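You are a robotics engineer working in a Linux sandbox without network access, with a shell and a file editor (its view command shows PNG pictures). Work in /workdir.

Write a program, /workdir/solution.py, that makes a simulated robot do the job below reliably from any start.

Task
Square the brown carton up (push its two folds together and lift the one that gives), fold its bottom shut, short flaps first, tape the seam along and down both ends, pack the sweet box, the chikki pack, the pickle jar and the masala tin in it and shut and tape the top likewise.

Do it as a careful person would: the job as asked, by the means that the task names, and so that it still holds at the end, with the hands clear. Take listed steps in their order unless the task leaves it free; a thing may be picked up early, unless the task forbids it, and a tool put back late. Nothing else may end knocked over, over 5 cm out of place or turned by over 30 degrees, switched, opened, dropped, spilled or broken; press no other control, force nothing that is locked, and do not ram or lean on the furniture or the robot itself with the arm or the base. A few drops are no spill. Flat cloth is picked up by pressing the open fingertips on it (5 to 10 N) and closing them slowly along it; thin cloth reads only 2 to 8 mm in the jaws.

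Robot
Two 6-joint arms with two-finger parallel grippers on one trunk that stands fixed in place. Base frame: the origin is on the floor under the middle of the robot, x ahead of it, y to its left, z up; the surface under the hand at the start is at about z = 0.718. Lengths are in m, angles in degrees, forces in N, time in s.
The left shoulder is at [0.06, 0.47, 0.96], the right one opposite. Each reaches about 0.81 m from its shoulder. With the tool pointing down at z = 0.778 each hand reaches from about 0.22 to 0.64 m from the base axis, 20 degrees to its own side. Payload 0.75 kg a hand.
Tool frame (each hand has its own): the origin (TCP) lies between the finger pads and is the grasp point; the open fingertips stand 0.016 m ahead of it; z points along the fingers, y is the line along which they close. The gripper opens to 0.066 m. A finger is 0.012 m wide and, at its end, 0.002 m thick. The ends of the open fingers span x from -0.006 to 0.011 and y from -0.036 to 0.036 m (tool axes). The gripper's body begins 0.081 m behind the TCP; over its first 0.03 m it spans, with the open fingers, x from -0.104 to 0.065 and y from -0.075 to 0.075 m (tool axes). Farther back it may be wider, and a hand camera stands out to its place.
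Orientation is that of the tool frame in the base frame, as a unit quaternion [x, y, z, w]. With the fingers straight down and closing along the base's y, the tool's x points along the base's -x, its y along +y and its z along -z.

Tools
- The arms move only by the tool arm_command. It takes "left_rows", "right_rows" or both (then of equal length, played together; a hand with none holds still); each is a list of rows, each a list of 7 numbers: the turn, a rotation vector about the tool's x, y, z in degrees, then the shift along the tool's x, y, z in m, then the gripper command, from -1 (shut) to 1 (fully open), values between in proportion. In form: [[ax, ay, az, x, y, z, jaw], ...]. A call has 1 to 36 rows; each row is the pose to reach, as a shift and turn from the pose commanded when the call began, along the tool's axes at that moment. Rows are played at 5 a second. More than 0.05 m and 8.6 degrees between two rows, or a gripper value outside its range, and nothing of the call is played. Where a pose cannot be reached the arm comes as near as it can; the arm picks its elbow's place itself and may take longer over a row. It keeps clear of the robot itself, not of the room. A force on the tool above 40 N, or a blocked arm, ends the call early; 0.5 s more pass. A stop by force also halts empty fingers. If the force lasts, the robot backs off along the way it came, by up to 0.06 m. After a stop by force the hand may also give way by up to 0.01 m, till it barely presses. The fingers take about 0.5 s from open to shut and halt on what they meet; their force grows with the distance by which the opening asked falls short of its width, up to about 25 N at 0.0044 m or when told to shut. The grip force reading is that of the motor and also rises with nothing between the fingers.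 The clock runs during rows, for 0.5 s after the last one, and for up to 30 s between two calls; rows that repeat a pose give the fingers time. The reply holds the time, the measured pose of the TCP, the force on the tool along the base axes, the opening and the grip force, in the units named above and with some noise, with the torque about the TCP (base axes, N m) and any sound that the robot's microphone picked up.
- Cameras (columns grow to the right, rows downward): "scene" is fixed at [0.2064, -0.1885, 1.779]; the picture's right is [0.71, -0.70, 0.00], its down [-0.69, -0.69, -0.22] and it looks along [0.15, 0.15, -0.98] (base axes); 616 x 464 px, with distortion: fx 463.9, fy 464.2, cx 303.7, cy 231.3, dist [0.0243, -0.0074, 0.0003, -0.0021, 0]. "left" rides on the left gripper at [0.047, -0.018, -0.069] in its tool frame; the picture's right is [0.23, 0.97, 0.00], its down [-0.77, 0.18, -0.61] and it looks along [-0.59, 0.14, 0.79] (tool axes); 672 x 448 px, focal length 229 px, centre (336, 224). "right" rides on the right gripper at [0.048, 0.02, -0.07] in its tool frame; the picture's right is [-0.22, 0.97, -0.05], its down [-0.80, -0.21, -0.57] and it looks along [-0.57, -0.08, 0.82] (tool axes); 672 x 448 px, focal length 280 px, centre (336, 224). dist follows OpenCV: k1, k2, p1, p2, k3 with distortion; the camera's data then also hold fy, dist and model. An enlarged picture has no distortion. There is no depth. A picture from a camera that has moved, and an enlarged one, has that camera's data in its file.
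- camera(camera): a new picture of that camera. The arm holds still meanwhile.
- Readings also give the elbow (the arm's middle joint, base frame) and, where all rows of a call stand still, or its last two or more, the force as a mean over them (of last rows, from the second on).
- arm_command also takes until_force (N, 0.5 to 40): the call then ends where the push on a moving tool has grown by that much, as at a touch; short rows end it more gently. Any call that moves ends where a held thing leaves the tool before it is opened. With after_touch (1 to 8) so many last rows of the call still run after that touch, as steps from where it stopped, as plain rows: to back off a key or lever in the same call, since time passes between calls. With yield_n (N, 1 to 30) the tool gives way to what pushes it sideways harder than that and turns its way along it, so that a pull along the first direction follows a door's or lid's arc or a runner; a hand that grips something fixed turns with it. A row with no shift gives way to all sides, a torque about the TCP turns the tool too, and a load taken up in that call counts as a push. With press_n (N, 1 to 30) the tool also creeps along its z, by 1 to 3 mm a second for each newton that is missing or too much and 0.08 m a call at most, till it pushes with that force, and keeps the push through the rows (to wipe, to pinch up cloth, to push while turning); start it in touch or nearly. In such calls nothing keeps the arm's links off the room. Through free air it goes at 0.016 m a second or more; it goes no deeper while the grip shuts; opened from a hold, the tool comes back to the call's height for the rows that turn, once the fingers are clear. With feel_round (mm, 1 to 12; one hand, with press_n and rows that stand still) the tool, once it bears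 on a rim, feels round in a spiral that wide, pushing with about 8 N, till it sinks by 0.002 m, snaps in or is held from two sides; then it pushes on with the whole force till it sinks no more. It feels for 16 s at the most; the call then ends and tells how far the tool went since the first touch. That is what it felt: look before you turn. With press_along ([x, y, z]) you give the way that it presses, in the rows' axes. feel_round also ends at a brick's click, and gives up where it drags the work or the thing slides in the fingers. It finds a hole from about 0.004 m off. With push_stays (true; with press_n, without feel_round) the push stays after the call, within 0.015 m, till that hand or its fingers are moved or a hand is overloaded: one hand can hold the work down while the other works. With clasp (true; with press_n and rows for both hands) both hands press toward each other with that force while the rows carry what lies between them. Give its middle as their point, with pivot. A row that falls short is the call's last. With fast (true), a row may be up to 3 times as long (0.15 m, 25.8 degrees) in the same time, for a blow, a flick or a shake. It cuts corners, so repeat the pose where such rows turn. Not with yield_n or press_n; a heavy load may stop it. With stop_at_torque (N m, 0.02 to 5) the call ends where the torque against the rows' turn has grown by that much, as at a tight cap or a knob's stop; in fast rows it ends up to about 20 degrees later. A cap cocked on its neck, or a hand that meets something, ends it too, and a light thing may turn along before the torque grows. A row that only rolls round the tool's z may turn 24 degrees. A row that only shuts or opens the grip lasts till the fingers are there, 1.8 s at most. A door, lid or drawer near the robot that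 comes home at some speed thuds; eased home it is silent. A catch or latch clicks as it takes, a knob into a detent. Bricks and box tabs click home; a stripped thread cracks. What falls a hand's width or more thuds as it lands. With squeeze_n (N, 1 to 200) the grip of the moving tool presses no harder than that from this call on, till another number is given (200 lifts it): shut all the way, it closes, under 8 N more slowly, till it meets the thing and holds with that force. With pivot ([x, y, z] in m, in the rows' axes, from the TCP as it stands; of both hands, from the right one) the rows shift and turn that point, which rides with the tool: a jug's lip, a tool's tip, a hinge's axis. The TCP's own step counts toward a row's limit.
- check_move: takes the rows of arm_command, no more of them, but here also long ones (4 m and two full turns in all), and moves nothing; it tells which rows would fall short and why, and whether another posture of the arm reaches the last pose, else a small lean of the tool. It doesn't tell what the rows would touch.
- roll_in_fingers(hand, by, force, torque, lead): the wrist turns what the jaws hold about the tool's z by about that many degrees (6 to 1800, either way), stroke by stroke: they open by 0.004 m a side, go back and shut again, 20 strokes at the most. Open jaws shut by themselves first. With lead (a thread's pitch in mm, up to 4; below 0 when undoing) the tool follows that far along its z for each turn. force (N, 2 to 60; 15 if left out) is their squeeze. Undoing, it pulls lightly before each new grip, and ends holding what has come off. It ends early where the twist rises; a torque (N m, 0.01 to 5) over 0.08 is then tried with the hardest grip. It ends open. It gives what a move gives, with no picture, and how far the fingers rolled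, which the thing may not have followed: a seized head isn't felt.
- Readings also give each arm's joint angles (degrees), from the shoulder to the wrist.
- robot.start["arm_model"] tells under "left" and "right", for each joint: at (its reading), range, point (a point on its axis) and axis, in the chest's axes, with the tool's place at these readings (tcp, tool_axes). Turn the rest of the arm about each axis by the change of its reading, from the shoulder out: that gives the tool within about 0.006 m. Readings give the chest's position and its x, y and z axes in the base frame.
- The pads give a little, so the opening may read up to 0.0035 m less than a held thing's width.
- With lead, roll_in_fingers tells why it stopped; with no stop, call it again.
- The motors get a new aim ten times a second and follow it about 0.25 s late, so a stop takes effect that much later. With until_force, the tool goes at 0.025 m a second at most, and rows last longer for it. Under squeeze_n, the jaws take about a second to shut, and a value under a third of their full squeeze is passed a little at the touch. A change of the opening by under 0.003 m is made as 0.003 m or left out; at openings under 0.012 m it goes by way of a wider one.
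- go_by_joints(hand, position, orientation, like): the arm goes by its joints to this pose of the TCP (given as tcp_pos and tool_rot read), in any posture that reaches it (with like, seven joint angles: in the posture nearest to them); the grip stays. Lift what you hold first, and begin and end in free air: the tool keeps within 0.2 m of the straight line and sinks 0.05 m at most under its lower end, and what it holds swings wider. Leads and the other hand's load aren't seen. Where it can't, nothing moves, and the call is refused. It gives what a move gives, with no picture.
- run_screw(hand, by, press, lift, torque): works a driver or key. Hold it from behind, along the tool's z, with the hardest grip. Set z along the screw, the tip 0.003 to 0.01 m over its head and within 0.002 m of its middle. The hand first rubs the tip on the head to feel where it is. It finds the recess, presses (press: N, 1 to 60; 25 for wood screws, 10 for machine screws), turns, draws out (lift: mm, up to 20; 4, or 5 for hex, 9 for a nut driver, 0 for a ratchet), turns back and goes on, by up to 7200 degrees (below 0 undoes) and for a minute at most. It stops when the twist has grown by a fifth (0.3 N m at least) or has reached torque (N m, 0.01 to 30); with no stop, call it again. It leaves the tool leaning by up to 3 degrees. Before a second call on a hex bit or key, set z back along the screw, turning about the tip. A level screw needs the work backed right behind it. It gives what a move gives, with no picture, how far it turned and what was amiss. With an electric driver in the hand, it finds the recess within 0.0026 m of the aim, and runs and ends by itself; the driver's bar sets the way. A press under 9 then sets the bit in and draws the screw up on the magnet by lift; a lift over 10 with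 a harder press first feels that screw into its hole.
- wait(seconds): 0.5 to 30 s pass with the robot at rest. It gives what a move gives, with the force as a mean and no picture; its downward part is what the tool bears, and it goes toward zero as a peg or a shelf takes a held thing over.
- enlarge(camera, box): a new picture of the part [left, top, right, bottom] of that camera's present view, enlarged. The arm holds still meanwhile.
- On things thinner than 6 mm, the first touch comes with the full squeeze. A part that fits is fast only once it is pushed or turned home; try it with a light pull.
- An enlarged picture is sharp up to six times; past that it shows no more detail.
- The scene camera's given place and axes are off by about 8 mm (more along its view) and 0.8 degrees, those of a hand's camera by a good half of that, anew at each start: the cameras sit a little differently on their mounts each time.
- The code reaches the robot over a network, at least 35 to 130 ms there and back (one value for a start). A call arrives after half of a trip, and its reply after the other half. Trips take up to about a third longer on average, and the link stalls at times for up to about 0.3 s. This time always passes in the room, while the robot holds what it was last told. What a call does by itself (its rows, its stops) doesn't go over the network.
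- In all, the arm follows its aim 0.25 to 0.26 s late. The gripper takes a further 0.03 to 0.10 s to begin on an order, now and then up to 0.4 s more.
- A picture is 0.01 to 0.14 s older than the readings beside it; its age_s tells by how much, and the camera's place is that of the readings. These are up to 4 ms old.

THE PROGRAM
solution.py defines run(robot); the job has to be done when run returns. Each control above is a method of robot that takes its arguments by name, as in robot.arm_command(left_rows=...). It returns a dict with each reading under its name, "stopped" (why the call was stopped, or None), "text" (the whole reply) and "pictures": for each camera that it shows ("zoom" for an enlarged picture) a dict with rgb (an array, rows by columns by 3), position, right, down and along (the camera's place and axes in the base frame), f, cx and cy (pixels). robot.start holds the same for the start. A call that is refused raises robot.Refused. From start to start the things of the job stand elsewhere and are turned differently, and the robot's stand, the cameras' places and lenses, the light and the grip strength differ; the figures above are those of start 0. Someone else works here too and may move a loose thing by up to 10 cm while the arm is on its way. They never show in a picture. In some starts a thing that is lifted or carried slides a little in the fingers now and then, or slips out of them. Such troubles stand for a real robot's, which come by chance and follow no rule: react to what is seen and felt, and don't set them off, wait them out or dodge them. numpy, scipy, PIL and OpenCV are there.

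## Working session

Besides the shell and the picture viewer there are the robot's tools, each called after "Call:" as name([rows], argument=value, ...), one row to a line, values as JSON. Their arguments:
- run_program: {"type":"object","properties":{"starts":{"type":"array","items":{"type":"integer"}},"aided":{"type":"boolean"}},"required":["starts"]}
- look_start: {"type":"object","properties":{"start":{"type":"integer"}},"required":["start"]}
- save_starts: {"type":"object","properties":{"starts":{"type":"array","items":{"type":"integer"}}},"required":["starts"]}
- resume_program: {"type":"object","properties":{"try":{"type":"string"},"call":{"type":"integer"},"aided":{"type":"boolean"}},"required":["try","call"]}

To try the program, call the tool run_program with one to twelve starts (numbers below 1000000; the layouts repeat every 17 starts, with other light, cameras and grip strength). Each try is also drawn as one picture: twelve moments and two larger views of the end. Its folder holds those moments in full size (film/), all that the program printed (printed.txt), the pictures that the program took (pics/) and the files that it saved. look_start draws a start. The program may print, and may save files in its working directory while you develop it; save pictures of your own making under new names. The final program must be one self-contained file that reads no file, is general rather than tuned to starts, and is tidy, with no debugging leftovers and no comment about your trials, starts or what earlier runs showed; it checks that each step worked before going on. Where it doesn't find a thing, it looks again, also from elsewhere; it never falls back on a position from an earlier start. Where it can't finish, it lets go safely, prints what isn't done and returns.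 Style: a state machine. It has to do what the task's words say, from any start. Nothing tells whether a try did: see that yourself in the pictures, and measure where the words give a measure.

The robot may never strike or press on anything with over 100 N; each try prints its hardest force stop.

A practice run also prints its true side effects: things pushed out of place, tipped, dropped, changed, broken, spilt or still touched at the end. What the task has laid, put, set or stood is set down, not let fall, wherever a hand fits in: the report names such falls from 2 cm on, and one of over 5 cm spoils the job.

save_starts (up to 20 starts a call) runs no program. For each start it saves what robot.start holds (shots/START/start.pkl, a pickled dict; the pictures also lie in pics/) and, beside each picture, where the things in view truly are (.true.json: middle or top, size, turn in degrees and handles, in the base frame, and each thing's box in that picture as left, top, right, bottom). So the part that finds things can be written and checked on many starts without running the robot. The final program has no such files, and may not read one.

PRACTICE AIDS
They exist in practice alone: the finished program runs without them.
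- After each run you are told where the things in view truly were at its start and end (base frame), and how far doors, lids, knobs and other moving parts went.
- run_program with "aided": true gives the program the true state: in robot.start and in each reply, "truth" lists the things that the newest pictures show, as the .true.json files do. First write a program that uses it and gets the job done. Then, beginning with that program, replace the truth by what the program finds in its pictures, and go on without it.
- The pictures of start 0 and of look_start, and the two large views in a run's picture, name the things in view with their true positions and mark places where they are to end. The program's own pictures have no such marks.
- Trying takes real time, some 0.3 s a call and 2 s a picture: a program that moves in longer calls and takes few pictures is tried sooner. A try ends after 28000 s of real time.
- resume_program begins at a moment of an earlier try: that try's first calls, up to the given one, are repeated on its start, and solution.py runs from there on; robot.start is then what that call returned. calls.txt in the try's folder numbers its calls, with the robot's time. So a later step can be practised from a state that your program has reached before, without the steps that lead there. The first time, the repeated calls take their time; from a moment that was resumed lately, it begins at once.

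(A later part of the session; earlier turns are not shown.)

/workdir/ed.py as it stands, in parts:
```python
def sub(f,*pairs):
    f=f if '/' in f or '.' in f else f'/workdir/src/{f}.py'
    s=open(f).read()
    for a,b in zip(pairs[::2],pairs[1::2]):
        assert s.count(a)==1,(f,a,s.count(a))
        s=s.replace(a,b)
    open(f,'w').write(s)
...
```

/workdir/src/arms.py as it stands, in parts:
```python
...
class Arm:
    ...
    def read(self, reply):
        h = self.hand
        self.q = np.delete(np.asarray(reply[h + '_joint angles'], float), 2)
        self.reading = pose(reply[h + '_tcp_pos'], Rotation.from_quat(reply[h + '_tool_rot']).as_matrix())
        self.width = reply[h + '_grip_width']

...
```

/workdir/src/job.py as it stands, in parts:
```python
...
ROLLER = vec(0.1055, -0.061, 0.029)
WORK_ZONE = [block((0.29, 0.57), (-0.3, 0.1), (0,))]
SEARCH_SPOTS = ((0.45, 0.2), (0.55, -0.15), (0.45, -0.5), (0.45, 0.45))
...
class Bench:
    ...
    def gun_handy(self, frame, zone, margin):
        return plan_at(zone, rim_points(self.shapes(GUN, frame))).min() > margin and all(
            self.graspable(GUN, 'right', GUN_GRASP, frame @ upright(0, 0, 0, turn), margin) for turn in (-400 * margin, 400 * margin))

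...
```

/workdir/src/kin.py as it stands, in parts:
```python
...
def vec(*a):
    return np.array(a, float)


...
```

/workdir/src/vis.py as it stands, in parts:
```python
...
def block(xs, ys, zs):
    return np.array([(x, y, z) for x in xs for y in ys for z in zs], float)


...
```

```bash
cd /workdir && sed -n 431,860p src/job.py; cat src/main.py
```

```text
        ways = {h: touch(h, way, [(u, v) for v in (0, -0.04, 0.04, -0.09, 0.09)]) for h, u in zip(HANDS, (-0.07, 0.2))}
        if not all(ways.values()):
            shift = apply(way[-1], (WIDE / 2, 0, 0)) - apply(way[0], (WIDE / 2, 0, 0))
            ways = {'right': touch('right', [shifted(way[0], shift * t) for t in np.linspace(0, 0.7, 9)], [(WIDE / 2, 0), (WIDE / 2, 0.04)])}
            if not ways['right']:
                raise Trouble('the flat carton is out of reach')
        self.approach(OPEN, **ways)
        body.move(**{h: way[1] for h, way in ways.items()}, speed=0.04)
        for h in ways:
            body.bear(h, -5 * EZ)
        body.move(**{h: way[1:2] + way[1:-1] for h, way in ways.items()}, speed=0.05, spin=12)
        for h in ways:
            body.bear(h)
        body.move(**{h: way[-1] for h, way in ways.items()})
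        self.carton.place[:] = vec(*way[-1][:2, 3], FLAT_SPOT[2]) if len(ways) == 2 else self.carton.place + np.r_[0.7 * shift[:2], 0]
        self.inspect()
        return self.clear_table

    def calibrate(self):
        """Refine the arms' and cameras' fit where the work is done."""
        views = self.look_round(6)
        scene = self.eyes.zoom(apply(self.frame, (WIDE / 2, 0, 0)), 0.27)
        self.expect(Carton(self.eyes.calibrate([scene, *views['left'], *views['right']], self.carton.place), 2.1))
        return self.square

    # -- squaring

    def square(self):
        """The left hand stops one fold; the right one pushes the other toward it and lifts it, past square, as card springs back."""
        body = self.body
        self.inspect()
        if self.carton.opening > 72:
            self.done.append('square the carton')
            return self.stand_up
        F = self.frame
        u = F[:3, 0]

        def stop(dip):
            return F @ placed(lean(EX, dip), TIP_BACK, (-LONG / 2 - 0.005, 0, 0.0104 * cosd(dip)))

        def fold(angle):
            return vec(LONG / 2 + BOARD + WIDE * cosd(angle), 0, BOARD + WIDE * sind(angle))

        def squeeze(angle, force, at):
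            body.bear('left', u * force - 3 * EZ, TIP_BACK)
            body.bear('right', -unit(F[:3, :3] @ (fold(angle) + (LONG / 2, 0, -BOARD))) * force, at)

        def over_fold(angle):
            return F @ placed(axes(-EX * cosd(78) - EZ * sind(78), -EX), hook, fold(angle))

        hook, flat = vec(0.004, -0.0337, 0.004), self.carton.opening < 28
        left = stop(84 if flat else 38)
        ways = {'left': [shifted(left, 0.04 * EZ - 0.012 * u), shifted(left, -0.012 * u), left, stop(38)]}
        if flat:
            right = F @ placed(lean(-EX, 50), TIP_BACK, fold(max(self.carton.opening - 3, 0.8)) - 0.005 * EX)
            ways['right'] = [shifted(right, 0.04 * EZ + 0.018 * u), shifted(right, 0.018 * u), right]
        self.approach(OPEN, **ways)
        body.move(**{h: way[1] for h, way in ways.items()}, speed=0.04)
        for h in ways:
            body.bear(h, -2 * EZ)
        body.move(**{h: way[1:3] for h, way in ways.items()}, speed=0.03)
        if flat:
            hard = 9 + 2 * self.visits['square']
            for force, angle, dip, up, left_dip in ((5, 2, 50, 5, 84), (hard, 2, 50, 5, 84), (hard, 5, 50, 5, 84), (hard, 9, 52, 5, 84),
                                                    (hard - 2, 14, 56, 6, 84), (7, 22, 64, 7, 84), (5, 35, 75, 9, 84), (4, 50, 85, 11, 70),
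                                                    (3, 70, 90, 12, 52), (2, 85, 95, 12, 40), (2, 95, 95, 12, 38),
                                                    (0, 80, 90, 12, 38), (0, 65, 90, 12, 38), (0, 50, 90, 12, 38)):
                flank = TIP_BACK + vec(-0.294, 0, -0.956) * up * MM
                squeeze(angle, force, flank)
                body.move(left=stop(left_dip), right=F @ placed(lean(-EX, dip), flank, fold(angle)), speed=0.01 + 0.0008 * angle)
            body.move(right=[shifted(body['right'].aim, 0.03 * u - 0.02 * EZ), shifted(body['right'].aim, 0.04 * u + 0.04 * EZ)])
            self.expect(Carton(self.carton.place, 38))
            body.travel('right', WATCH)
            self.glance()
            if self.carton.opening < 28:
                raise Trouble('the fold did not give')
        F, now = self.frame, self.carton.opening
        way = [shifted(over_fold(now), 0.02 * u + 0.04 * EZ), shifted(over_fold(now), 0.01 * u), over_fold(now)]
        body.travel('right', way[0], [*way[1:], over_fold(90), over_fold(130)])
        body.move(right=way[1:], speed=0.05)
        for angle in np.linspace(now, 88, 4)[1:]:
            squeeze(angle, 2.5, hook)
            body.move(left=stop(38), right=over_fold(angle), speed=0.06)
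        body.bear('right', -2 * u - 8 * EZ, hook)
        body.move(right=[over_fold(88)] * 3)
        body.bear('left')
        body.move(left=[shifted(stop(38), 0.03 * EZ - 0.03 * u), F @ placed(lean(EX, 45), TIP, (-0.2, 0, 0.1)), F @ placed(lean(EX, 60), TIP, (-0.3, 0, 0.13))])
        for force, angles in ((5, (100, 110, 120, 130)), (15, (130, 130, 130)), (4, (120, 110, 100, 90, 80))):
            body.bear('right', -force * EZ - 2 * u * (force < 10), hook)
            body.move(right=[over_fold(angle) for angle in angles], speed=0.05)
        body.bear('right')
        body.move(right=raised(over_fold(70), 0.045), speed=0.03)
        self.expect(Carton(self.carton.place, 82))
        return self.square

    def pinch(self, hand='right'):
        self.body.grip(0, hand)
        if not 0.001 < self.body[hand].width < 0.012:
            raise Trouble('the flap is not in the jaws')

    def stand_up(self):
        """Take the tube by its upper long bottom flap and stand it on its top flaps."""
        body, yaw = self.body, self.carton.place[2]
        u, v = self.frame[:3, :2].T
        wall = pose(self.carton.parts(body.table)[2].mean(0), np.column_stack([u, -EZ, v]))
        inward = rot(EZ, 28) @ v
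        way = [placed(axes(inward * cosd(dip) - EZ * sind(dip), -EZ), TIP, wall[:3, 3] - (LONG_RIM + FLAP) * v + inward * depth + up * EZ)
               for depth, dip, up in ((-0.035, 42, 0.03), (0, 30, 0), (0.03, 20, 0), (0.055, 3, 0))]
        goal = STAND_SPOT[:2] + (WIDE / 2, -0.01)
        swing = [pose((*(wall[:2, 3] * (1 - s) + goal * s), body.table + z), rot(EZ, yaw * (1 - s) + STAND_SPOT[2] * s) @ rot(EX, -90 - tip)) @ inv(wall) @ way[-1]
                 for tip, s, z in ((0, 0, 0.17), (15, 0.1, 0.2), (30, 0.3, 0.215), (45, 0.5, 0.22), (60, 0.7, 0.21), (75, 0.9, 0.185), (90, 1, 0.16), (90, 1, 0.13))]
        self.approach(0.04, right=way + swing)
        body.move(right=way[1:], speed=0.05)
        self.pinch()
        body.bear('right', EZ, vec(0, 0, 0.06))
        body.move(right=swing[:-1], speed=0.07, spin=25)
        self.expect(Carton(STAND_SPOT, 180 - self.carton.opening, ON_FLAPS))
        body.move(right=swing[-1], speed=0.03)
        body.bear('right')
        body.grip(0.04, 'right')
        body.move(right=swing[-1] @ pose((0, 0, -0.08)))
        return self.fold_bottom_shorts

    def carry_by_flap(self, spot):
        """Pinch an upright long flap and set the carton down on a spot."""
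        body, pinched = self.body, placed(lean(EX, 90), TIP, at_flap(-1, 0, 0.02))
        here, there = self.frame @ pinched, upright(spot[0], spot[1], self.frame[2, 3], spot[2]) @ pinched
        way = [raised(here, 0.085), here, raised(here, 0.008), raised(there, 0.008), there, raised(there, 0.085)]
        self.approach(0.04, right=way)
        body.move(right=here, speed=0.05)
        self.pinch()
        body.move(right=way[2:5], speed=0.05)
        self.carton.place[:] = spot
        body.grip(0.04, 'right')
        body.move(right=way[5])

    # -- folding

    def crease(self):
        """Each hand pinches a short flap against its wall, so that it springs back no farther than level."""
        self.body.grip(0, *HANDS)
        widths = [self.body[h].width for h in HANDS]
        self.carton.shorts[:] = 95
        if not all(0.0045 < width < 0.011 for width in widths):
            raise Trouble('a short flap was not creased')

    def fold_bottom_shorts(self):
        """Draw both short flaps down by their edges, which keeps the soft tube from shearing."""
        self.inspect()
        if not self.carton.near(STAND_SPOT, 0.04, 12):
            self.carry_by_flap(STAND_SPOT)
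            return self.fold_bottom_shorts
        if self.carton.shorts.min() > 58:
            return self.crease_bottom_shorts

        def stance(side, inward, up, dip, force):
            return placed(lean(side * EX, dip), TIP_FRONT, (side * (inward * MM - 0.112), 0, up * MM - 0.004)), -force * EZ

        self.both(OPEN, stance, [(-12, 105, -17, 0), (22, 89, -17, 0), (42, 76, -17, 4), (58, 58, -17, 4), (68, 40, -10, 4), (72, 24, 3, 4),
                                 (66, 12, 12, 4), (55, 2, 20, 5), (45, -2, 30, 5), (42, -10, 38, 6), (37, -18, 46, 7), (30, -24, 55, 8),
                                 (24, -28, 62, 8), (40, 0, 45, 2), (40, 30, 35, 0), (30, 70, 30, 0), (0, 110, 40, 0)])
        self.carton.state[3], self.carton.shorts[:] = 90, 75
        return self.fold_bottom_shorts

    def crease_bottom_shorts(self):
        def stance(side, inward, up, force):
            return placed(axes(EY * sind(10) - EZ * cosd(10), -EX), TIP, (side * (inward * MM - 0.112), 0.026, up * MM - 0.004)), -force * EZ

        self.inspect()
        self.both(0.045, stance, [(14, 105, 0), (14, 20, 0), (14, -10, 3), (10, -22, 3), (3, -27, 3)], 0.045)
        self.crease()
        self.body.grip(0.045, *HANDS)
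        self.both(None, stance, [(14, -10, 0), (14, 105, 0)], 0.06)
        return self.fold_longs

    def fold_top_shorts(self):
        """The outer finger of each hand folds a short flap in and down until the jaws can crease it."""
        def stance(side, inward, up, force):
            return (placed(lean(-side * EY, 68), TIP, (side * (inward * MM - 0.112 - OPEN / 2), 0.005 * side, up * MM - 0.004)),
                    unit(side * up * EX - inward * EZ) * force)

        self.inspect()
        if self.carton.longs.max() > -55:
            return self.spread_longs
        self.both(OPEN, stance, [(-22, 100, 0), (-22, 54, 0), (0, 55, 3), (23, 50, 3), (40, 33, 4), (46, 12, 5), (44, -5, 5), (36, -27, 5)])
        for h in HANDS:
            self.body.bear(h, -3 * EZ)
        self.crease()
        self.body.grip(OPEN, *HANDS)
        self.both(None, stance, [(40, 0, 0), (40, 60, 0)], 0.06)
        return self.fold_longs

    def fold_longs(self):
        """Scoop both long flaps shut; the left hand then holds both down."""
        body = self.body
        self.inspect()
        if self.carton.rim == ON_FLAPS and np.abs(self.carton.longs).max() < 15 and not self.carton.near(BOTTOM_SPOT, 0.02, 6):
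            self.carry_by_flap(BOTTOM_SPOT)
            return self.fold_longs

        def stance(side, angle, radius, dip, force):
            along = max(angle, -28)
            return (placed(lean(-side * EY, dip, True), TIP_FRONT if angle < dip else TIP_BACK, at_flap(side, angle, radius * MM)),
                    -force * vec(0, side * cosd(along), sind(along)))

        widest = self.carton.longs.min()
        steps = [(-72, 60, 48, 3), (-50, 57, 48, 4), (-28, 57, 42, 4), (0, 57, 25, 4), (30, 57, 25, 3), (60, 57, 25, 3), (80, 56, 25, 4), (90, 52, 25, 8)]
        if widest < -45:
            steps = [(-90, 110, 45, 0), (-105, 85, 45, 0), (-92, 62, 45, 0)] + steps
        else:
            steps = [(widest - 28, 72, 28, 0), (widest - 4, 57, 25, 0)] + [step for step in steps if step[0] > widest + 10]
        self.both(OPEN, stance, steps)
        K = self.frame
        body.bear('left', -3 * EZ)
        body.move(left=[K @ on_seam(0, 15, 6, 23), K @ on_seam(-30, -10, 6, 21)], speed=0.03)
        body.bear('left', -10 * EZ)
        body.move(left=K @ on_seam(-30, -10, 2, 23), speed=0.03)
        body.bear('right')
        body.move(right=shifted(body['right'].aim, K[:3, :3] @ (0, -0.05, 0.07)))
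        self.carton.longs[:] = 90
        self.expect()
        body.travel('right', WATCH)
        self.glance()
        if self.carton.longs.min() < 80:
            raise Trouble('the long flaps are not shut')
        return self.take_gun

    # -- taping

    def take_gun(self):
        self.bench.make_gun_handy(distance_plan(self.carton.parts(self.body.table)) - 0.03)
        self.bench.take(GUN, 'right', GUN_GRASP)
        return self.tape

    def roll(self, x, z, pitch, push=(0, 0), **options):
        """Bring the gun's roller to x, z (mm) in the rim's frame, pushing along these two axes."""
        K, hold = self.frame, self.bench.hold
        self.body.bear('right', K[:3, :3] @ (push[0], 0, push[1]), apply(inv(hold), ROLLER))
        self.body.move(right=K @ gun_at(x, z, pitch) @ hold, speed=0.02 if any(push) else 0.05, spin=20, **options)

    def lay(self, stations, push):
        """Roll along one face. The tape is heard to unwind at each station; where it is not, aim anew and press harder."""
        body, missed = self.body, 0
        for index, (x, z, pitch) in enumerate(stations):
            for attempt in range(3):
                if attempt or not index:
                    off = vec(x, z) - 6 * unit(push)
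                    self.roll(*off, pitch)
                    self.bench.check_hold()
                    self.roll(*off, pitch, settle=0.0015)
                if not attempt and not index:
                    body.sounds = ''
                for extra in (1.0, 1.25):
                    if body.sounds.count('rip') + missed <= index or extra == 1.0:
                        self.roll(x, z, pitch, np.multiply(push, extra + 0.15 * attempt))
                if body.sounds.count('rip') + missed > index:
                    break
            else:
                missed += 1
        return missed

    def tape(self):
        """Up the far end, along the seam and down the near end, where tilting the gun cuts the tape."""
        body, K = self.body, self.frame
        body.travel('right', K @ gun_at(150, 60, 20) @ self.bench.hold,
                    [K @ gun_at(*step) @ self.bench.hold for step in ((140, -45, 42), (104, 14, 33), (-104, 14, 22), (-126, -46, -18))])
        self.roll(150, 10, 25)
        self.roll(145, -42, 42)
        self.bench.check_hold()
        missed = self.lay([(126, z, 42) for z in (-42, -21, -2)], (-11, 0))
        for step in ((136, -2, 40), (132, 26, 35), (104, 26, 33)):
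            self.roll(*step)
        seam = [(x, 14, min(33, 29 + x / 15)) for x in np.linspace(101, -107, 11)]
        missed += self.lay(seam[:4], (0, -8))
        body.bear('left')
        body.move(left=[K @ on_seam(-30, -5, 15, 25), K @ on_seam(-30, 50, 15, 30)], speed=0.04)
        body.bear('left', -10 * EZ)
        body.move(left=K @ on_seam(-30, 50, 2, 35), speed=0.03)
        missed += self.lay(seam[4:], (0, -8))
        for step in ((-106, 26, 20), (-136, 26, -10), (-136, -10, -22)):
            self.roll(*step)
        missed += self.lay([(-126, -11, -22), (-126, -32, -20), (-126, -51, -18)], (8, 0))
        body.sounds = ''
        for pitch in range(-10, 31, 5):
            self.roll(-126, -47, pitch, (8, 0))
            if 'snap' in body.sounds:
                break
        for step in ((-145, -46, 10), (-160, 0, 15), (-160, 60, 25)):
            self.roll(*step)
        body.bear('left')
        body.move(left=shifted(body['left'].aim, (0, 0.05, 0.06)))
        self.bench.set_down(self.bench.frames[GUN])
        return self.check_tape

    def check_tape(self):
        self.inspect()
        if self.carton.longs.min() < 80:
            return self.fold_longs
        self.done.append('tape the bottom' if self.carton.rim == ON_FLAPS else 'tape the top')
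        return self.turn_over if self.carton.rim == ON_FLAPS else self.finish

    # -- packing

    def turn_over(self):
        """Clasp the carton between both hands and roll it over on to its bottom."""
        body, zone = self.body, distance_plan(WORK_ZONE)
        self.bench.seek(self.unpacked, ['left'])
        if self.bench.make_room(self.unpacked, zone) or self.bench.make_gun_handy(zone):
            return self.turn_over
        self.inspect()
        start, goal = raised(self.frame, -0.084), upright(*TOP_SPOT[:2], body.table + 0.085, TOP_SPOT[2])
        aloft = [raised(T, body.table + 0.175 - T[2, 3]) for T in (start, goal)]
        wall = WIDE / 2 + BOARD
        steps = [(start, 0, wall + 0.032), (start, 0, wall + 0.005), (start, 0, wall), *((blend(*aloft, k / 12), -15 * k, wall) for k in range(13)),
                 (raised(goal, 0.015), -180, wall), (goal, -180, wall), (goal, -180, wall + 0.03)]
        ways = {h: [T @ pose(R=rot(EY, roll)) @ placed(axes(-SIDE[h] * EY, SIDE[h] * EZ), TIP, SIDE[h] * out * EY) for T, roll, out in steps] for h in HANDS}
        self.approach(0.03, **ways)
        for part, force, options in ((slice(1, 2), 0, dict(speed=0.04, settle=0.002)), (slice(2, 3), 6, dict(speed=0.01)),
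                                     (slice(3, -2), 6, dict(speed=0.05, spin=20)), (slice(-2, -1), 6, dict(speed=0.02)), (slice(-1, None), 0, dict(speed=0.03))):
            for h in HANDS:
                body.bear(h, -SIDE[h] * force * start[:3, 1])
            body.move(**{h: way[part] for h, way in ways.items()}, **options)
        self.expect(Carton(TOP_SPOT, 180 - self.carton.opening, ON_BOTTOM, lower=(90, 93, 90, 93)))
        return self.spread_longs

    def spread_longs(self):
        """Bend the long top flaps out and down, out of the way of the packing hand."""
        self.inspect()
        if self.carton.longs.max() < -60:
            return self.pack
        if np.abs(self.carton.longs).max() < 15 and not self.carton.near(TOP_SPOT, 0.012, 5):
            self.carry_by_flap(TOP_SPOT)
            return self.spread_longs

        def stance(side, angle, radius, dip, force):
            return placed(lean(-side * EY, dip, True), TIP, at_flap(side, angle, radius * MM)), force * vec(0, side * cosd(angle), sind(angle))

        self.both(OPEN, stance, [(14, 105, 70, 0), (25, 55, 70, 0), (-10, 55, 72, 6), (-35, 55, 75, 6), (-60, 55, 80, 6), (-80, 55, 80, 6),
                                 (-100, 55, 80, 6), (-115, 55, 75, 6), (-130, 55, 73, 6), (-145, 55, 70, 6),
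                                 (-120, 55, 75, 0), (-90, 55, 80, 0), (-60, 55, 80, 0), (-35, 120, 75, 0)], 0.04)
        self.carton.longs[:] = -77
        return self.spread_longs

    def pack(self):
        """The two packs lie on the bottom and the jar and tin stand on the sweet box, clear of the short flaps' swing."""
        body, bench = self.body, self.bench
        if not self.unpacked:
            return self.fold_top_shorts
        name = self.unpacked[0]
        bench.seek(self.unpacked, ['left'])
        if bench.make_room(self.unpacked, distance_plan(self.carton.parts(body.table))):
            return self.pack
        self.inspect()
        x, y = SLOTS[name]
        floor = 0.005 + (2 * bench.halves['sweet box'][2] if is_round(name) else 0.002 * (x > 0.03))
        base = raised(self.frame, bench.halves[name][2] - ON_BOTTOM)

        def held_at(share, y, z):
            return base @ pose((x * share, y, z), rot(EY, -14 * (x > 0.03)) @ rot(EZ, -90 - turn)) @ bench.hold

        hold = bench.packing_grasp(name, bench.frames[name])
        turn = heading(hold[:3, 1]) - 90
        bench.take(name, 'left', hold)
        body.travel('left', held_at(0.5, 0.04, 0.15), [held_at(1, y, floor)])
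        bench.check_hold()
        body.move(left=held_at(0.75, y / 2, 0.127), settle=0.0015)
        body.move(left=[held_at(0.75, y, floor + 0.065), held_at(0.75, y, floor + 0.045), held_at(1, y, floor + 0.035)], speed=0.05, settle=0.002)
        body.move(left=held_at(1, y, floor), speed=0.025)
        bench.release(base @ upright(x, y, floor, -90), min(body['left'].width + 0.008, OPEN))
        body.move(left=held_at(1, y, floor + 0.03), speed=0.04)
        body.move(left=[held_at(0.75, y, floor + 0.045), held_at(0.75, y / 2, 0.127), held_at(0.5, 0.04, 0.15)])
        self.eyes.shot('left')
        self.done.append(f'pack the {name}')
        return self.pack

    # -- ending

    def finish(self):
        """Put the gun back where it was found, and take the hands away."""
        bench = self.bench
        if bench.gun_home is not None:
            distance, angle = gap(bench.frames[GUN], bench.gun_home)
            if distance > 0.02 or angle > 10:
                bench.slide_gun([blend(bench.gun_home, bench.frames[GUN], t) for t in (0, 0.05, 0.1)])
                return self.finish
        self.done.append('put the tape gun back')
        for h in HANDS:
            self.body.travel(h, REST)
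        return None

    def let_go(self):
        """Set down what is carried, open the hands and draw them back."""
        body, bench = self.body, self.bench
        for h in HANDS:
            body.bear(h)
            if bench.load and bench.hand == h and body[h].width < 0.012:
                bench.release(bench.frames[bench.load])
            if not (bench.load and bench.hand == h):
                body.grip(max(0.045, body[h].width), h)
        for h in HANDS[::-1]:
            T = body[h].aim
            if body.room(h, body[h].goal) < 0.02:
                ways = [shifted(T, 0.05 * unit(way)) for way in (-T[:3, 2], EZ - T[:3, 2] + 1e-3, EZ, shoulder(h) - T[:3, 3])]
                paths = [path for path in (body[h].follow([blend(T, way, k / 5) for k in range(1, 6)], body[h].goal) for way in ways) if path]
                if paths:
                    body.play({h: max(paths, key=lambda path: sum(body.room(h, q) for q in path))})
        if bench.load:
            bench.set_down(bench.frames[bench.load])

    def step(self, state):
        """Run one state and return the next. After trouble, let go and take the work up again where that can be done."""
        self.visits[state.__name__] += 1
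        if self.visits[state.__name__] > MOST_VISITS:
            return None
        try:
            return state()
        except (Trouble, self.body.robot.Refused) as trouble:
            print(f'{state.__name__}: {trouble}')
            self.visits['trouble'] += 1
        for _ in range(3):
            try:
                self.let_go()
                break
            except (Trouble, self.body.robot.Refused) as trouble:
                print(f'letting go: {trouble}')
        fallback = {self.stand_up: self.square, self.take_gun: self.fold_longs, self.tape: self.fold_longs, self.calibrate: self.slide_flat}
        return fallback.get(state, state) if self.visits['trouble'] < MOST_TROUBLES else None


def run(robot):
    job = Job(robot)
    state = job.survey
    while state:
        state = job.step(state)
    undone = [step for step in STEPS if step not in job.done]
    print('Not done: ' + ', '.join(undone) if undone else 'The carton is packed and taped.')
```

```bash
cd /workdir && cat sim.py mk.py ed.py
```

```text
"""kinematic dry run of the job on the 17 layouts, with stubbed perception"""
import sys,pickle,time,traceback,io,contextlib
for _p in ('kin','vis','arms','eyes','job'): exec(compile(open(f'/workdir/src/{_p}.py').read(),f'/workdir/src/{_p}.py','exec'))
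np.set_printoptions(precision=3,suppress=True,linewidth=200); cv2.setNumThreads(1)
LAY=pickle.load(open('/workdir/tmp/layouts.pkl','rb'))
class Refused(Exception): pass
class Fake:
    Refused=Refused
    def __init__(s,n): s.start=pickle.load(open(f'/workdir/shots/{LAY[n]["start"]}/start.pkl','rb'))
def reach(hand,T): return round(float(np.linalg.norm(T[:3,3]-T[:3,2]*0.2-shoulder(hand))),3)
def simulate(n,seed=None,first=None,hook=None,lay=None,noise=1.0,last=None):
    L=lay or LAY[n]; rng=np.random.default_rng(seed); k=0 if seed is None else noise
    J=Job(Fake(n)); B,E,N=J.body,J.eyes,J.bench; out=[]; cur=['']; T=[0]; tight={}
    B.table=L['flat'][3]+k*rng.uniform(-0.003,0.003); E.inside=L['inside']; B.things={'leaflet':[L['leaflet']]}
    for h in HANDS:
        B[h].calibrate(rng.normal(0,1,18)*ARM_SPREAD*(k>0)); B[h].goal=B[h].q=REST; B[h].sure=True; B[h].reading=forward(h,REST)[0]
    J.expect(Carton(L['flat'][:3],2.1))
    for g,(F,half) in L['goods'].items(): N.halves[g]=half; N.note(g,F)
    N.note(GUN,L['G']); target=[None]
    def play(paths,**o):
        T[0]+=len(next(iter(paths.values())))*0.2+0.6; B.sounds+='rip snap '
        for i in range(len(next(iter(paths.values())))):
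            for h,p in paths.items(): B[h].goal=p[i]
            for h,p in paths.items():
                q=p[i]; balls=B[h].balls(q); t=tight.setdefault((cur[0],h),[999]*6); o_=B[HANDS[h=='left']]
                t[:]=np.minimum(t,[slack(q),q[2],abs(q[4]) if not trav[0] else 99,1000*box_gap(balls,PLATFORM),1000*box_gap(balls,L['leaflet']),1000*ball_gap(balls,o_.balls(o_.goal))])
                if hook: hook(J,cur[0],h,balls,trav[0])
        for h,p in paths.items():
            a=B[h]; a.q=p[-1]; a.reading=forward(h,a.q)[0]
            a.width=(a.jaw+1)/2*OPEN or (0.021 if target[0]==GUN else 2*N.halves[target[0]][1] if target[0] else 0.006)
    trav=[0]; tr=B.travel
    def travel(*a,**kw):
        trav[0]=1
        try: return tr(*a,**kw)
        except Trouble:
            if a[1].ndim==2: out.append('  '+' '.join(str(reach(a[0],P)) for P in [a[1],*(a[2] if len(a)>2 else [])]))
            raise
        finally: trav[0]=0
    B.travel=travel; B.play=play; B.rest=lambda t=0:None
    E.shot=lambda c:None; E.zoom=lambda *a:None; E.find_held=lambda h,p,c,hold:hold@twist(k*rng.normal(0,1,6)*(0.001,0,0.001,0.3,1,0.3)*(cur[0]!='tape' or rng.random()<0.3))
    def fc(views,c,free):
        if free>3 and not hasattr(c,'seen') or free>3 and np.abs(c.seen-c.place).max()>1e-6:
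            c.state=c.state.copy(); c.state[:3]+=k*rng.uniform(-1,1,3)*(0.008,0.008,3); c.seen=c.place.copy()
    E.find_carton=fc; E.calibrate=lambda v,f:f; J.look_round=lambda c:{'left':[],'right':[]}
    N.spot=lambda name,*v:True
    for nm in ('tape_is_on','is_packed'):
        if hasattr(J,nm): setattr(J,nm,lambda *a:True)
    rf=N.reach_for
    def reach_for(name,hand,hold,*a):
        target[0]=name
        if cur[0] not in('take_gun','pack') : out.append(f'{name[0]}{hand[0].upper()}{90-math.degrees(math.asin(-hold[2,2])):.0f}')
        return rf(name,hand,hold,*a)
    N.reach_for=reach_for
    state=J.clear_table
    if first: state=first(J)
    while state and state.__name__!=last:
        cur[0]=state.__name__+('2' if state.__name__ in('tape','fold_longs') and J.carton.rim==ON_BOTTOM else ''); t0=time.time()
        if not N.load: target[0]=None
        J.visits[state.__name__]+=1
        if J.visits[state.__name__]>12: out.append('LOOP '+cur[0]); break
        try: state=state()
        except Trouble as e:
            out.append(f'TROUBLE {cur[0]}: {e} '+str([f.lineno for f in traceback.extract_tb(e.__traceback__) if 'job' in f.filename])); break
        if time.time()-t0>8: out.append(f'[{cur[0]} {time.time()-t0:.0f}s]')
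    return J,out,tight,T[0]
def one(a):
    J,out,tight,T=simulate(*a); return f'{a} {T:.0f}s drags {J.visits["slide_flat"]-1} pack {J.visits["pack"]} '+' '.join(out),tight
if __name__=='__main__':
    from multiprocessing import Pool
    ns=eval(sys.argv[1]); seed=int(sys.argv[2]) if len(sys.argv)>2 else None; W={}
    for s,t in Pool(2).imap(one,[(n,None if seed is None else seed+n) for n in ns]):
        print(s,flush=True)
        for k,v in t.items(): W[k]=np.minimum(W.get(k,v),v)
    print('slack elbow |q5| platform leaflet arm')
    for k,v in W.items():
        if (v<(6,28,8,8,10,5)).any(): print(k,v.round().astype(int))
#!/usr/bin/env python3
"""mk.py exp.py [run mark] : build solution.py from parts"""
import sys,pickle,glob,re
exp=open(sys.argv[1]).read()
m=re.match(r'#parts (.*)',exp)
parts=m.group(1).split() if m else ['kin','arms0','dev']
src=''.join(open(f'src/{p}.py').read() for p in parts)
call0,state=0,None
if len(sys.argv)>2:
    d=glob.glob(f'runs/{int(sys.argv[2]):03d}_*')[0]
    call0,state=pickle.load(open(d+'/marks.pkl','rb'))[sys.argv[3]]
    print('resume',d,'call',call0)
src+=f'\nCALL0={call0}\nSTATE={state!r}\n'+exp
open('solution.py','w').write(src)
compile(src,'solution.py','exec')
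def sub(f,*pairs):
    f=f if '/' in f or '.' in f else f'/workdir/src/{f}.py'
    s=open(f).read()
    for a,b in zip(pairs[::2],pairs[1::2]):
        assert s.count(a)==1,(f,a,s.count(a))
        s=s.replace(a,b)
    open(f,'w').write(s)
def between(f,a,b,new):
    f=f if '/' in f or '.' in f else f'/workdir/src/{f}.py'
    s=open(f).read(); assert s.count(a)==1,(a,s.count(a))
    i=s.index(a); j=len(s) if b is None else s.index(b,i+len(a))
    open(f,'w').write(s[:i]+new+s[j:])
```

```bash
cd /workdir && cat src/dev.py; cat dv.py; cat show.sh; cat rep.py
```

```text
import pickle, traceback, time
np.set_printoptions(precision=4, suppress=True, linewidth=200)
_LOG = []
_CALLS = []


def log(*a):
    _LOG.append(f'[{len(_CALLS)+CALL0}] ' + ' '.join(str(x) for x in a))


class Spy:
    def __init__(self, robot):
        self._r = robot
        self.start = robot.start
        self.Refused = robot.Refused
        self.truth = {t['name']: t for t in robot.start.get('truth', [])}

    def __getattr__(self, name):
        f = getattr(self._r, name)

        def g(**kw):
            try:
                r = f(**kw)
            except self.Refused as e:
                _CALLS.append((name, kw, {'refused': str(e)}))
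                log('REFUSED', name, e)
                raise
            rec = {k: v for k, v in r.items() if k != 'pictures'}
            rec['pictures'] = {c: {k: v for k, v in p.items() if k != 'rgb'} for c, p in r.get('pictures', {}).items()}
            _CALLS.append((name, kw, rec))
            self.fresh = set()
            for line in r['text'].split('\n'):
                if name in ('arm_command', 'wait', 'go_by_joints') and not line.startswith(('time_s', 'left_', 'right_', 'chest', 'left joints allow', 'right joints allow', 'pictures')):
                    log('TEXT', line)
            for t in r.get('truth', []):
                self.truth[t['name']] = t
                self.fresh.add(t['name'])
            return r
        return g

    def angles(self):
        return ' '.join(''.join(w[0] for w in n.split()[2:]).upper() + f"={t['now']:.0f}" + ('' if n in self.fresh else '?')
                        for n, t in sorted(self.truth.items()) if abs(t.get('now', 0)) > 1.5 and 'back wall' not in n and 'right wall' not in n)

    def thing(self, n):
        t = self.truth.get(n)
        return None if t is None else f"{n}{'' if n in self.fresh else '?'} c={t['centre']} yaw={t['yaw']} tilt={t['tilt']} z={t['foot_top_z']}"


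def rep(A, h, tag=''):
    T, C = A.tool(h), A.cmd[h]
    log(tag, h[0].upper(), 'p', T[:3, 3].round(3), 'err', ((T[:3, 3] - C[:3, 3]) * 1000).round(1), rotvec(T[:3, :3] @ C[:3, :3].T).round(1),
        'F', A.force(h), 'w', A.width(h), A.last[h + '_grasp_force'])


_MARKS = {}


def mark(name, state):
    _MARKS[name] = (len(_CALLS) + CALL0, pickle.dumps(state))
    log('MARK', name)


def run(robot):
    spy = Spy(robot)
    try:
        main(spy)
    except Exception:
        log(traceback.format_exc())
        print(traceback.format_exc()[-150:])
    finally:
        open('log.txt', 'w').write('\n'.join(_LOG) + '\n')
        pickle.dump(_CALLS, open('calls.pkl', 'wb'))
        pickle.dump(_MARKS, open('marks.pkl', 'wb'))


def box_at(robot, X, half):
    p = SCENE; d = np.asarray(X) - p['position']; z = d @ p['along']
    u = p['cx'] + p['f'] * (d @ p['right']) / z; v = p['cy'] + p['f'] * (d @ p['down']) / z; h = half * p['f'] / z; w = h * 616 / 464
    u = min(max(u, w), 616 - w); v = min(max(v, h), 464 - h)
    return [int(u - w), int(v - h), int(u + w), int(v + h)]


SCENE = None


def snap(robot, X, half=0.2):
    global SCENE
    if SCENE is None:
        SCENE = robot.start.get('pictures', {}).get('scene') or robot.camera(camera='scene')['pictures']['scene']
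    return robot.enlarge(camera='scene', box=box_at(robot, X, half))


def rp(B, h, tag=''):
    a = B[h]; T, C = a.tool, a.aim
    log(tag, h[0].upper(), 'tip', (apply(T, TIP) - EZ * B.table).round(3), 'err', ((T[:3, 3] - C[:3, 3]) * 1000).round(1),
        rotvec(T[:3, :3] @ C[:3, :3].T).round(1), 'F', a.force.round(0), 'w', a.width, 'q', a.q.round(0).astype(int))


def truth_boxes(robot, B, extra=None):
    for n, t in {**(extra or {}), **robot.truth}.items():
        if 'foot_top_z' in t and n != 'brown carton':
            B.things[n] = (pose(t['centre'], rot(EZ, t['yaw'])), np.array(t['size']) / 2)


def dev_body(robot, cal):
    if STATE is not None:
        B, tr, ex = pickle.loads(STATE)
        B2 = Body.__new__(Body); B2.__dict__.update(B); B2.robot = robot
        for h in HANDS:
            a = Arm.__new__(Arm); a.__dict__.update(B2.arms[h]); B2.arms[h] = a
        robot.truth = {**tr, **robot.truth}; robot.fresh = set()
        return B2, ex
    B = Body(robot)
    for h in HANDS:
        B[h].calibrate(np.array(cal[h][0])); B[h].mount = np.array(cal[h][1])
    B.table = cal['carton'][3]
    truth_boxes(robot, B, cal['truth'])
    return B, None


def dmark(name, B, ex=None):
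    B.rest()
    d = {k: v for k, v in B.__dict__.items() if k not in ('robot', 'reply')}
    d['arms'] = {h: a.__dict__ for h, a in B.arms.items()}
    mark(name, (d, B.robot.truth, ex))


def lean(d, el):
    return axes(d * cosd(el) - EZ * sind(el), np.cross(EZ, d))


def lw(robot):
    return max((robot.truth[n]['now'] for n in ('brown carton left wall', 'brown carton right wall') if n in robot.fresh), default=-1)


CO = vec(-0.001, 0, 0.016)


def true_walls(robot):
    """name -> (middle, inward normal) of a standing carton, from the truth"""
    tr = robot.truth
    P = {k: np.array(tr[n]['centre']) for k, n in dict(F='brown carton', B='brown carton back wall', L='brown carton left wall', R='brown carton right wall').items()}
    c = sum(P.values()) / 4
    out = {}
    for k, along in (('F', P['R'] - P['L']), ('B', P['R'] - P['L']), ('L', P['B'] - P['F']), ('R', P['B'] - P['F'])):
        n = unit(np.cross(EZ, along)); n *= np.sign(n @ (c - P[k]))
        out[k] = (P[k] + EZ * (LONG_RIM if k in 'FB' else SHORT_RIM), n)
    return c, out


def hand_parts(width, cam=(0.05, 0.0, -0.069)):
    P = {}
    for s, nm in ((1, '+'), (-1, '-')):
        tip = block((-0.0011, 0.0093), (0, 0.002), (0.016,)); mid = block((-0.0165, 0.0204), (0.004, 0.0224), (-0.034,)); root = block((-0.028, 0.028), (0.007, 0.0265), (-0.057, -0.075))
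        P['tip' + nm] = (np.vstack([tip, mid]) + (0, width / 2, 0)) * (1, s, 1)
        P['root' + nm] = (np.vstack([root, mid]) + (0, width / 2, 0)) * (1, s, 1)
    P['rail'] = block((-0.038, 0.032), (-0.075, 0.075), (-0.078, -0.105))
    P['d405'] = block((-0.055, -0.115), (-0.022, 0.022), (-0.095, -0.14))
    P['cube'] = block((-0.006, 0.019), (-0.014, 0.014), (-0.003, -0.024)) + cam
    P['body'] = block((-0.025, 0.025), (-0.03, 0.03), (-0.105, -0.23))
    return P


def hull_dist(A, B):
    D = (A[:, None] - B).reshape(-1, 3)
    w = optimize.nnls(np.vstack([D.T, np.full(len(D), 10.0)]), vec(0, 0, 0, 10.0))[0]
    return np.linalg.norm(w @ D / w.sum())


def near(A, B, limit=0.012):
    out = []
    for a, pa in A.items():
        for b, pb in B.items():
            if np.maximum(pa.min(0) - pb.max(0), pb.min(0) - pa.max(0)).max() < limit and (d := hull_dist(pa, pb)) < limit:
                out.append(f'{a}/{b}:{d*1000:.0f}')
    return ' '.join(out)


def at(T, parts):
    return {k: apply(T, p) for k, p in parts.items()}


def box_parts(up=(0, 0, 0, 0), down=(0, 0, 0, 0)):
    """in the rim frame; order left, far, right, near"""
    names = [p + s for p in ('w', 'f', 'leg') for s in 'LFRN']
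    return {n: p - EZ * LONG_RIM for n, p in zip(names, carton_parts(90, up, down))}


def true_rim(robot, near_yaw):
    tr = robot.truth
    f = tr['brown carton']; c = np.array(tr['brown carton inside top']['centre']) if 'brown carton inside top' in tr else true_walls(robot)[0]
    yaw = near_yaw + (f['yaw'] - near_yaw + 90) % 180 - 90
    return pose((c[0], c[1], f['centre'][2] + LONG_RIM), rot(EZ, yaw))


def stat(B, t):
    r = B.robot
    log(t, r.angles(), r.thing('brown carton')[12:-16], [((B[h].tool - B[h].aim)[:3, 3] * 1000).round().astype(int).tolist() for h in HANDS])


ROLLER=vec(0.1055,-0.061,0.029)
def work(at,head,pitch):
    t=rot(EZ,head)@EX; l=np.cross(EZ,t)
    R=rot(l,-pitch)@np.column_stack([-(EZ+t)/2**.5,(EZ-t)/2**.5,l])
    return placed(R,ROLLER,at)


def gun_in_hand(B,H):
    g=B.robot.truth['red tape gun']; T=inv(B['right'].tool@inv(H))
    log('gun', 'red tape gun' in B.robot.fresh, ((apply(T,g['centre'])-(-0.0365,-0.0087,0.029))*1000).round(),(apply(T,g['handles'][0])*1000).round(),g['yaw'],g['tilt'],B['right'].width)


def true_hold(B,H):
    g=B.robot.truth['red tape gun']; T=B['right'].tool; P=pose((-0.069,-0.024,0.018))
    def G(p): return T@inv(H)@P@twist(p)@inv(P)
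    def f(p):
        M=G(p)
        return np.r_[(apply(M,(-0.0365,-0.0087,0.029))-g['centre'])/0.0007,(apply(M,(-0.13,-0.0245,0.029))-g['handles'][0])/0.0007,
            (math.degrees(math.acos(M[2,2]))-g['tilt'])/0.4,wrap(heading(M[:3,0])-g['yaw'])*math.hypot(*M[:2,0])/0.4,p[:3]/0.003,p[3]/1,p[4]/10,p[5]/3]
    r=optimize.least_squares(f,np.zeros(6)); log('hold',(r.x*(1e3,1e3,1e3,1,1,1)).round(1),round(r.cost,1),g['tilt'])
    return inv(G(r.x))@T


def look_from(B, hand, eye, target, ups=(0, 180, 90, -90, 45, -45, 135, -135)):
    """dev: bring the hand's camera near eye, looking at target"""
    s = SIDE[hand]
    cz = unit(vec(-0.58, 0.11 * s, 0.805)); cp = vec(0.047, -0.019 * s, -0.069)
    C = axes(cz, EY)
    for a in ups:
        z = unit(np.asarray(target) - eye)
        R = axes(z, np.cross(EZ, z)) @ rot(EZ, a + 180) @ C.T
        T = placed(R, cp, eye)
        p = B.posture_for(hand, [T])
        if p is not None and B.room(hand, p[0]) > 0.015:
            B.travel(hand, T)
            return B.robot.camera(camera=hand)
    log('no look', eye)
import sys,json,glob,pickle,os
sys.path.insert(0,'/workdir/src')
from kin import *
exec(open('/workdir/src/vis.py').read())
from PIL import Image
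np.set_printoptions(precision=4,suppress=True,linewidth=200)
def rundir(n=None):
    if isinstance(n,tuple): return glob.glob(f'/workdir/runs/{n[0]:03d}_*start{n[1]}')[0]
    return sorted(glob.glob('/workdir/runs/*'),key=lambda s:int(os.path.basename(s).split('_')[0]))[-1] if n is None else glob.glob(f'/workdir/runs/{n:03d}_*')[0]
def loadpic(f):
    f=f.rsplit('.',1)[0]
    p={k:(np.array(v) if isinstance(v,list) else v) for k,v in json.load(open(f+'.json')).items()}
    p['rgb']=np.array(Image.open(f+'.png').convert('RGB')); return p
def campose(p):
    R=np.column_stack([p['right'],p['down'],p['along']]);U,_,V=np.linalg.svd(R)
    return pose(p['position'],U@V)
def proj(p,X,C=None):
    c=apply(inv(campose(p) if C is None else C),X); x=c[...,0]/c[...,2]; y=c[...,1]/c[...,2]
    if 'dist' in p:
        k1,k2,p1,p2,k3=p['dist']; r=x*x+y*y; g=1+k1*r+k2*r*r+k3*r**3
        x,y=x*g+2*p1*x*y+p2*(r+2*x*x),y*g+p1*(r+2*y*y)+2*p2*x*y
    return np.stack([p['cx']+p['f']*x,p['cy']+p.get('fy',p['f'])*y],-1)
def back(p,uv,z):
    C=campose(p); d=C[:3,:3]@vec((uv[0]-p['cx'])/p['f'],(uv[1]-p['cy'])/p['f'],1)
    return C[:3,3]+d*(z-C[2,3])/d[2]
def ortho(p,o,ex,ey,xr,yr,res=0.0005,grid=0.01,gamma=1.0):
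    xs=np.arange(xr[0],xr[1],res); ys=np.arange(yr[1],yr[0],-res)
    X=o+xs[None,:,None]*ex+ys[:,None,None]*ey
    uv=proj(p,X).astype(np.float32)
    im=cv2.remap(p['rgb'],uv[...,0],uv[...,1],cv2.INTER_CUBIC)
    im=(255*(im/255.)**gamma).astype(np.uint8)
    if grid:
        ov=im.copy()
        for k in range(int(np.ceil(xr[0]/grid)),int(xr[1]/grid)+1):
            c=int(round((k*grid-xr[0])/res)); cv2.line(ov,(c,0),(c,im.shape[0]),(255,255,0) if k%5==0 else (0,255,255),1)
        for k in range(int(np.ceil(yr[0]/grid)),int(yr[1]/grid)+1):
            c=int(round((yr[1]-k*grid)/res)); cv2.line(ov,(0,c),(im.shape[1],c),(255,255,0) if k%5==0 else (0,255,255),1)
        im=cv2.addWeighted(im,0.75,ov,0.25,0)
        for k in range(int(np.ceil(xr[0]/grid)),int(xr[1]/grid)+1):
            if k%5==0: cv2.putText(im,f'{k*grid*1000:.0f}',(int((k*grid-xr[0])/res)+2,12),0,0.4,(255,255,0))
        for k in range(int(np.ceil(yr[0]/grid)),int(yr[1]/grid)+1):
            if k%5==0: cv2.putText(im,f'{k*grid*1000:.0f}',(2,int((yr[1]-k*grid)/res)-2),0,0.4,(255,255,0))
    return im
def save(ims,f='/workdir/tmp/a.png',cols=None):
    if isinstance(ims,np.ndarray): ims=[ims]
    cols=cols or len(ims); w=max(i.shape[1] for i in ims); h=max(i.shape[0] for i in ims)
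    M=np.zeros((h*((len(ims)+cols-1)//cols),w*cols,3),np.uint8)
    for k,i in enumerate(ims): M[k//cols*h:k//cols*h+i.shape[0],k%cols*w:k%cols*w+i.shape[1]]=i if i.ndim==3 else i[...,None]
    Image.fromarray(M).save(f)
def pics(n=None,kind=''):
    return sorted(glob.glob(rundir(n)+f'/pics/*{kind}.png'),key=lambda s:int(os.path.basename(s).split('_')[0]))
def calls(n=None): return pickle.load(open(rundir(n)+'/calls.pkl','rb'))
def toolof(r,h): return pose(r[h+'_tcp_pos'],Rotation.from_quat(r[h+'_tool_rot']).as_matrix())

def overlay(view,parts,edges=None,col=(0,255,0)):
    im=np.clip(view.rgb,0,255).astype(np.uint8).copy()
    for p in outline(view,parts,view.pose,2)[2]: im[int(round(p[1])),int(round(p[0]))]=col
    if edges is not None:
        for p in edges[2]:
            cv2.circle(im,(int(round(p[0])),int(round(p[1]))),1,(255,0,255),-1)
    return im
def alltruth(s):
    T={}
    for c in ['scene','left','right']:
        for t in json.load(open(f'/workdir/shots/{s}/pics/000_{c}.true.json'))['things']: T[t['name']]=t
    return T

FLATNAMES={'brown carton':0,'brown carton right wall':1,'brown carton back wall':2,'brown carton left wall':3,'brown carton front top flap':4,'brown carton right top flap':5,'brown carton back top flap':6,'brown carton left top flap':7,'brown carton front bottom flap':8,'brown carton right bottom flap':9,'brown carton back bottom flap':10,'brown carton left bottom flap':11}
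def trueflat(T):
    flat=carton_parts(2.1)
    return optimize.least_squares(lambda p:np.concatenate([apply(lying(*p),flat[i].mean(0))-T[n]['centre'] for n,i in FLATNAMES.items() if n in T]),[0.45,0,-90,0.71]).x
#!/bin/bash
# show.sh cols scale [skip]: log + montage of the last run
cd /workdir; d=$(ls -d runs/* | sort -t/ -k2 -n | tail -1); echo $d; date +%T; cat $d/log.txt | grep -v -e '^  ' | cut -c1-200
rm -f tmp/a.png; f=$(ls $d/pics/*.png 2>/dev/null | sort -t/ -k4 -n | grep -v -e /000_ -e "${NOSCENE:-_scene}" | tail -n +${3:-1}); [ -n "$f" ] && ./mont.py tmp/a.png ${1:-4} ${2:-0.6} $f
true
"""offline replay of recorded runs through the production code"""
from dv import *
import time
for _p in ('arms','eyes'): exec(open(f'/workdir/src/{_p}.py').read())
SET=[(64,0),(64,1),(64,36),(64,3),(64,4),(64,5),(64,6),(63,7),(64,25),(64,9),(64,10),(64,11),(64,12),(63,13),(65,14),(65,15),(65,16)]
class Replay:
    def __init__(s,key):
        s.dir=rundir(key); s.calls=calls(key); P=pics(key); s.shots=[]
        s.start=pickle.load(open(f'/workdir/shots/{key[1]}/start.pkl','rb'))
        P=[f for f in P if not os.path.basename(f).startswith('000')]
        tags={}
        for l in open(s.dir+'/log.txt'):
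            if l[0]=='[' and l[1:l.index(']')].isdigit(): tags.setdefault(int(l[1:l.index(']')]),l[l.index(']')+2:].strip())
        last=s.start; tr=alltruth(key[1])
        for i,(n,kw,r) in enumerate(s.calls):
            tr={**tr,**{t['name']:t for t in r.get('truth',[])}}
            if 'left_tcp_pos' in r: last=r
            if n in ('camera','enlarge'):
                s.shots.append(dict(cam=kw['camera'] if n=='camera' else 'zoom',file=P[len(s.shots)],reply=last,tag=tags.get(i+1,''),truth=tr,call=i+1))
        s.truth=tr
    def camera(s,camera): return {'pictures':{camera:loadpic(s.now['file'])}}
    def enlarge(s,camera,box): return {'pictures':{'zoom':loadpic(s.now['file'])}}
    def view(s,E,shot):
        s.now=shot; E.body.take(shot['reply'])
        for a in E.body.arms.values(): a.goal=a.q
        return E.zoom(vec(0.4,0,0.72),0.2) if shot['cam']=='zoom' else E.shot(shot['cam'])
    def tagged(s,t): return [x for x in s.shots if x['tag'].startswith(t)]
def load(key,n=13):
    R=Replay(key); B=Body(R); E=Eyes(B)
    p,m,w=pickle.load(open(f'/workdir/tmp/cal{n}_{key[1]}.pkl','rb'))
    for h,o in zip(HANDS,(p[:18],p[18:36])): B[h].calibrate(o); B[h].mount=m[h]
    E.whites=w; E.fix=E.whole.given@twist(p[36:42])@inv(E.whole.given); B.table=p[45]
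    F=lambda c:pose((c[0],c[1],c[3]),rot(EZ,c[2]))
    R.gauge=F(p[42:])@inv(F(trueflat(R.truth)))
    return R,B,E,p
def crop(v,parts,at,half=40,k=5,edges=None):
    c=v.project(at).round().astype(int); M=np.array([[k,0,-(c[0]-half)*k],[0,k,-(c[1]-half)*k]],float)
    im=np.clip(cv2.warpAffine(v.rgb,M,(2*half*k,)*2,flags=cv2.INTER_CUBIC),0,255).astype(np.uint8)
    for p in outline(v,parts,v.pose,1.5)[2]: cv2.circle(im,((p-c+half)*k).round().astype(int),1,(0,255,0),-1)
    if edges is not None:
        for p in edges[2]: cv2.circle(im,((p-c+half)*k).round().astype(int),2,(255,0,255),-1)
    return im
def tframe(R,n,tr=None):
    t=(tr or R.truth)[n]; F=R.gauge@pose((*t['centre'][:2],t['foot_top_z'][0]),rot(EZ,t['yaw']))
    return F@pose((0.0365,0.0087,0)) if 'gun' in n else F
def visible(v,X,m=31): return sample(cv2.dilate(v.hidden,np.ones((m,m)),borderValue=1),v.project(X)[None,None],1)[0,0]==0 and apply(inv(v.pose),X)[2]>0
```

```bash
cd /workdir && export OMP_NUM_THREADS=1 OPENBLAS_NUM_THREADS=1 && python3 - <<'E'
exec(open('ed.py').read())
sub('job',"WORK_ZONE = [block((0.29, 0.57), (-0.3, 0.1), (0,))]",
"""WORK_ZONE = [vec((0.21, 0.11), (0.245, -0.33), (0.57, -0.3), (0.57, 0.11)), vec((0.36, -0.3), (0.36, -0.425), (0.52, -0.425), (0.52, -0.3)),
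             vec((0.325, 0.1), (0.345, 0.27), (0.46, 0.36), (0.54, 0.36), (0.59, 0.2), (0.57, 0.1))]  # what the carton and the hands sweep""",
"for turn in (-400 * margin, 400 * margin))","for turn in np.linspace(-400, 400, 5) * margin)")
E
time python3 sim.py "range(17)"
```

```text
(0, None) 266s drags -1 pack 0 cL0 pL0 pL0 pL0 pL0 pL0 pL0 pL0 pL0 pL0 pL0 pL0 LOOP clear_table
(1, None) 904s drags 1 pack 13 sL0 cL0 pL0 mL15 tR0 LOOP pack
(2, None) 903s drags 1 pack 5 sL0 cL0 mL0 tR0 tR0
(3, None) 318s drags -1 pack 0 sR30 sR30 sR30 sR30 sR30 sR30 sR30 sR30 sR30 sR30 sR30 sR30 LOOP clear_table
(4, None) 271s drags -1 pack 0 sL0 pL0 mL0 pL0 pL0 pL0 pL0 pL0 pL0 pL0 pL0 pL0 LOOP clear_table
(5, None) 891s drags 1 pack 5 sL0 cL30 pL0 tR0 tR0
(6, None) 296s drags -1 pack 0 cR15 cR15 cR15 cR15 cR15 cR15 cR15 cR15 cR15 cR15 cR15 cR15 LOOP clear_table
(7, None) 326s drags -1 pack 0 sL0 cL15 pR30 pR30 pR30 pR30 pR30 pR30 pR30 pR30 pR30 pR30 LOOP clear_table
(8, None) 301s drags -1 pack 0 sL0 pL30 mR0 mR0 mR0 mR0 mR0 mR0 mR0 mR0 mR0 mR0 LOOP clear_table
(9, None) 315s drags -1 pack 0 cL30 pL0 pL0 pL0 pL0 pL0 pL0 pL0 pL0 pL0 pL0 pL0 LOOP clear_table
(10, None) 269s drags -1 pack 0 pL0 mL0 mL0 mL0 mL0 mL0 mL0 mL0 mL0 mL0 mL0 mL0 LOOP clear_table
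(11, None) 899s drags 1 pack 5 sL0 cL0 pL0 tR0 tR0
(12, None) 896s drags 1 pack 5 sL0 cL30 pL0 mL0
(13, None) 868s drags 1 pack 5 sL0 pL0 tR0 tR0
(14, None) 318s drags -1 pack 0 cR42 cR42 cR42 cR42 cR42 cR42 cR42 cR42 cR42 cR42 cR42 cR42 LOOP clear_table
(15, None) 310s drags -1 pack 0 sL0 cL0 pL30 mR0 mR0 mR0 mR0 mR0 mR0 mR0 mR0 mR0 LOOP clear_table
(16, None) 895s drags 1 pack 5 sL0 cL0 mL15 tR0 tR0
slack elbow |q5| platform leaflet arm
('clear_table', 'left') [  5  36   7  17  97 447]
('clear_table', 'right') [  4  32  21  21 135 303]
('slide_flat', 'left') [  4  40  41  75 217  44]
('stand_up', 'right') [ 28  45  26  -1 295 193]
('tape', 'right') [ 11  52  27  30  22 -10]
('tape', 'left') [ 29  78  51 150 326 -11]
('turn_over', 'right') [  5 121  58  14 260 157]
('pack', 'left') [  5  30  10  17 133 173]
('fold_top_shorts', 'right') [ 15  24  49 214 198  69]
('tape2', 'right') [ 11  46  27 -25  13 -10]
('tape2', 'left') [ 27  93  59 139 284 -11]
real	1m8.090s
user	2m12.099s
sys	0m0.798s
```

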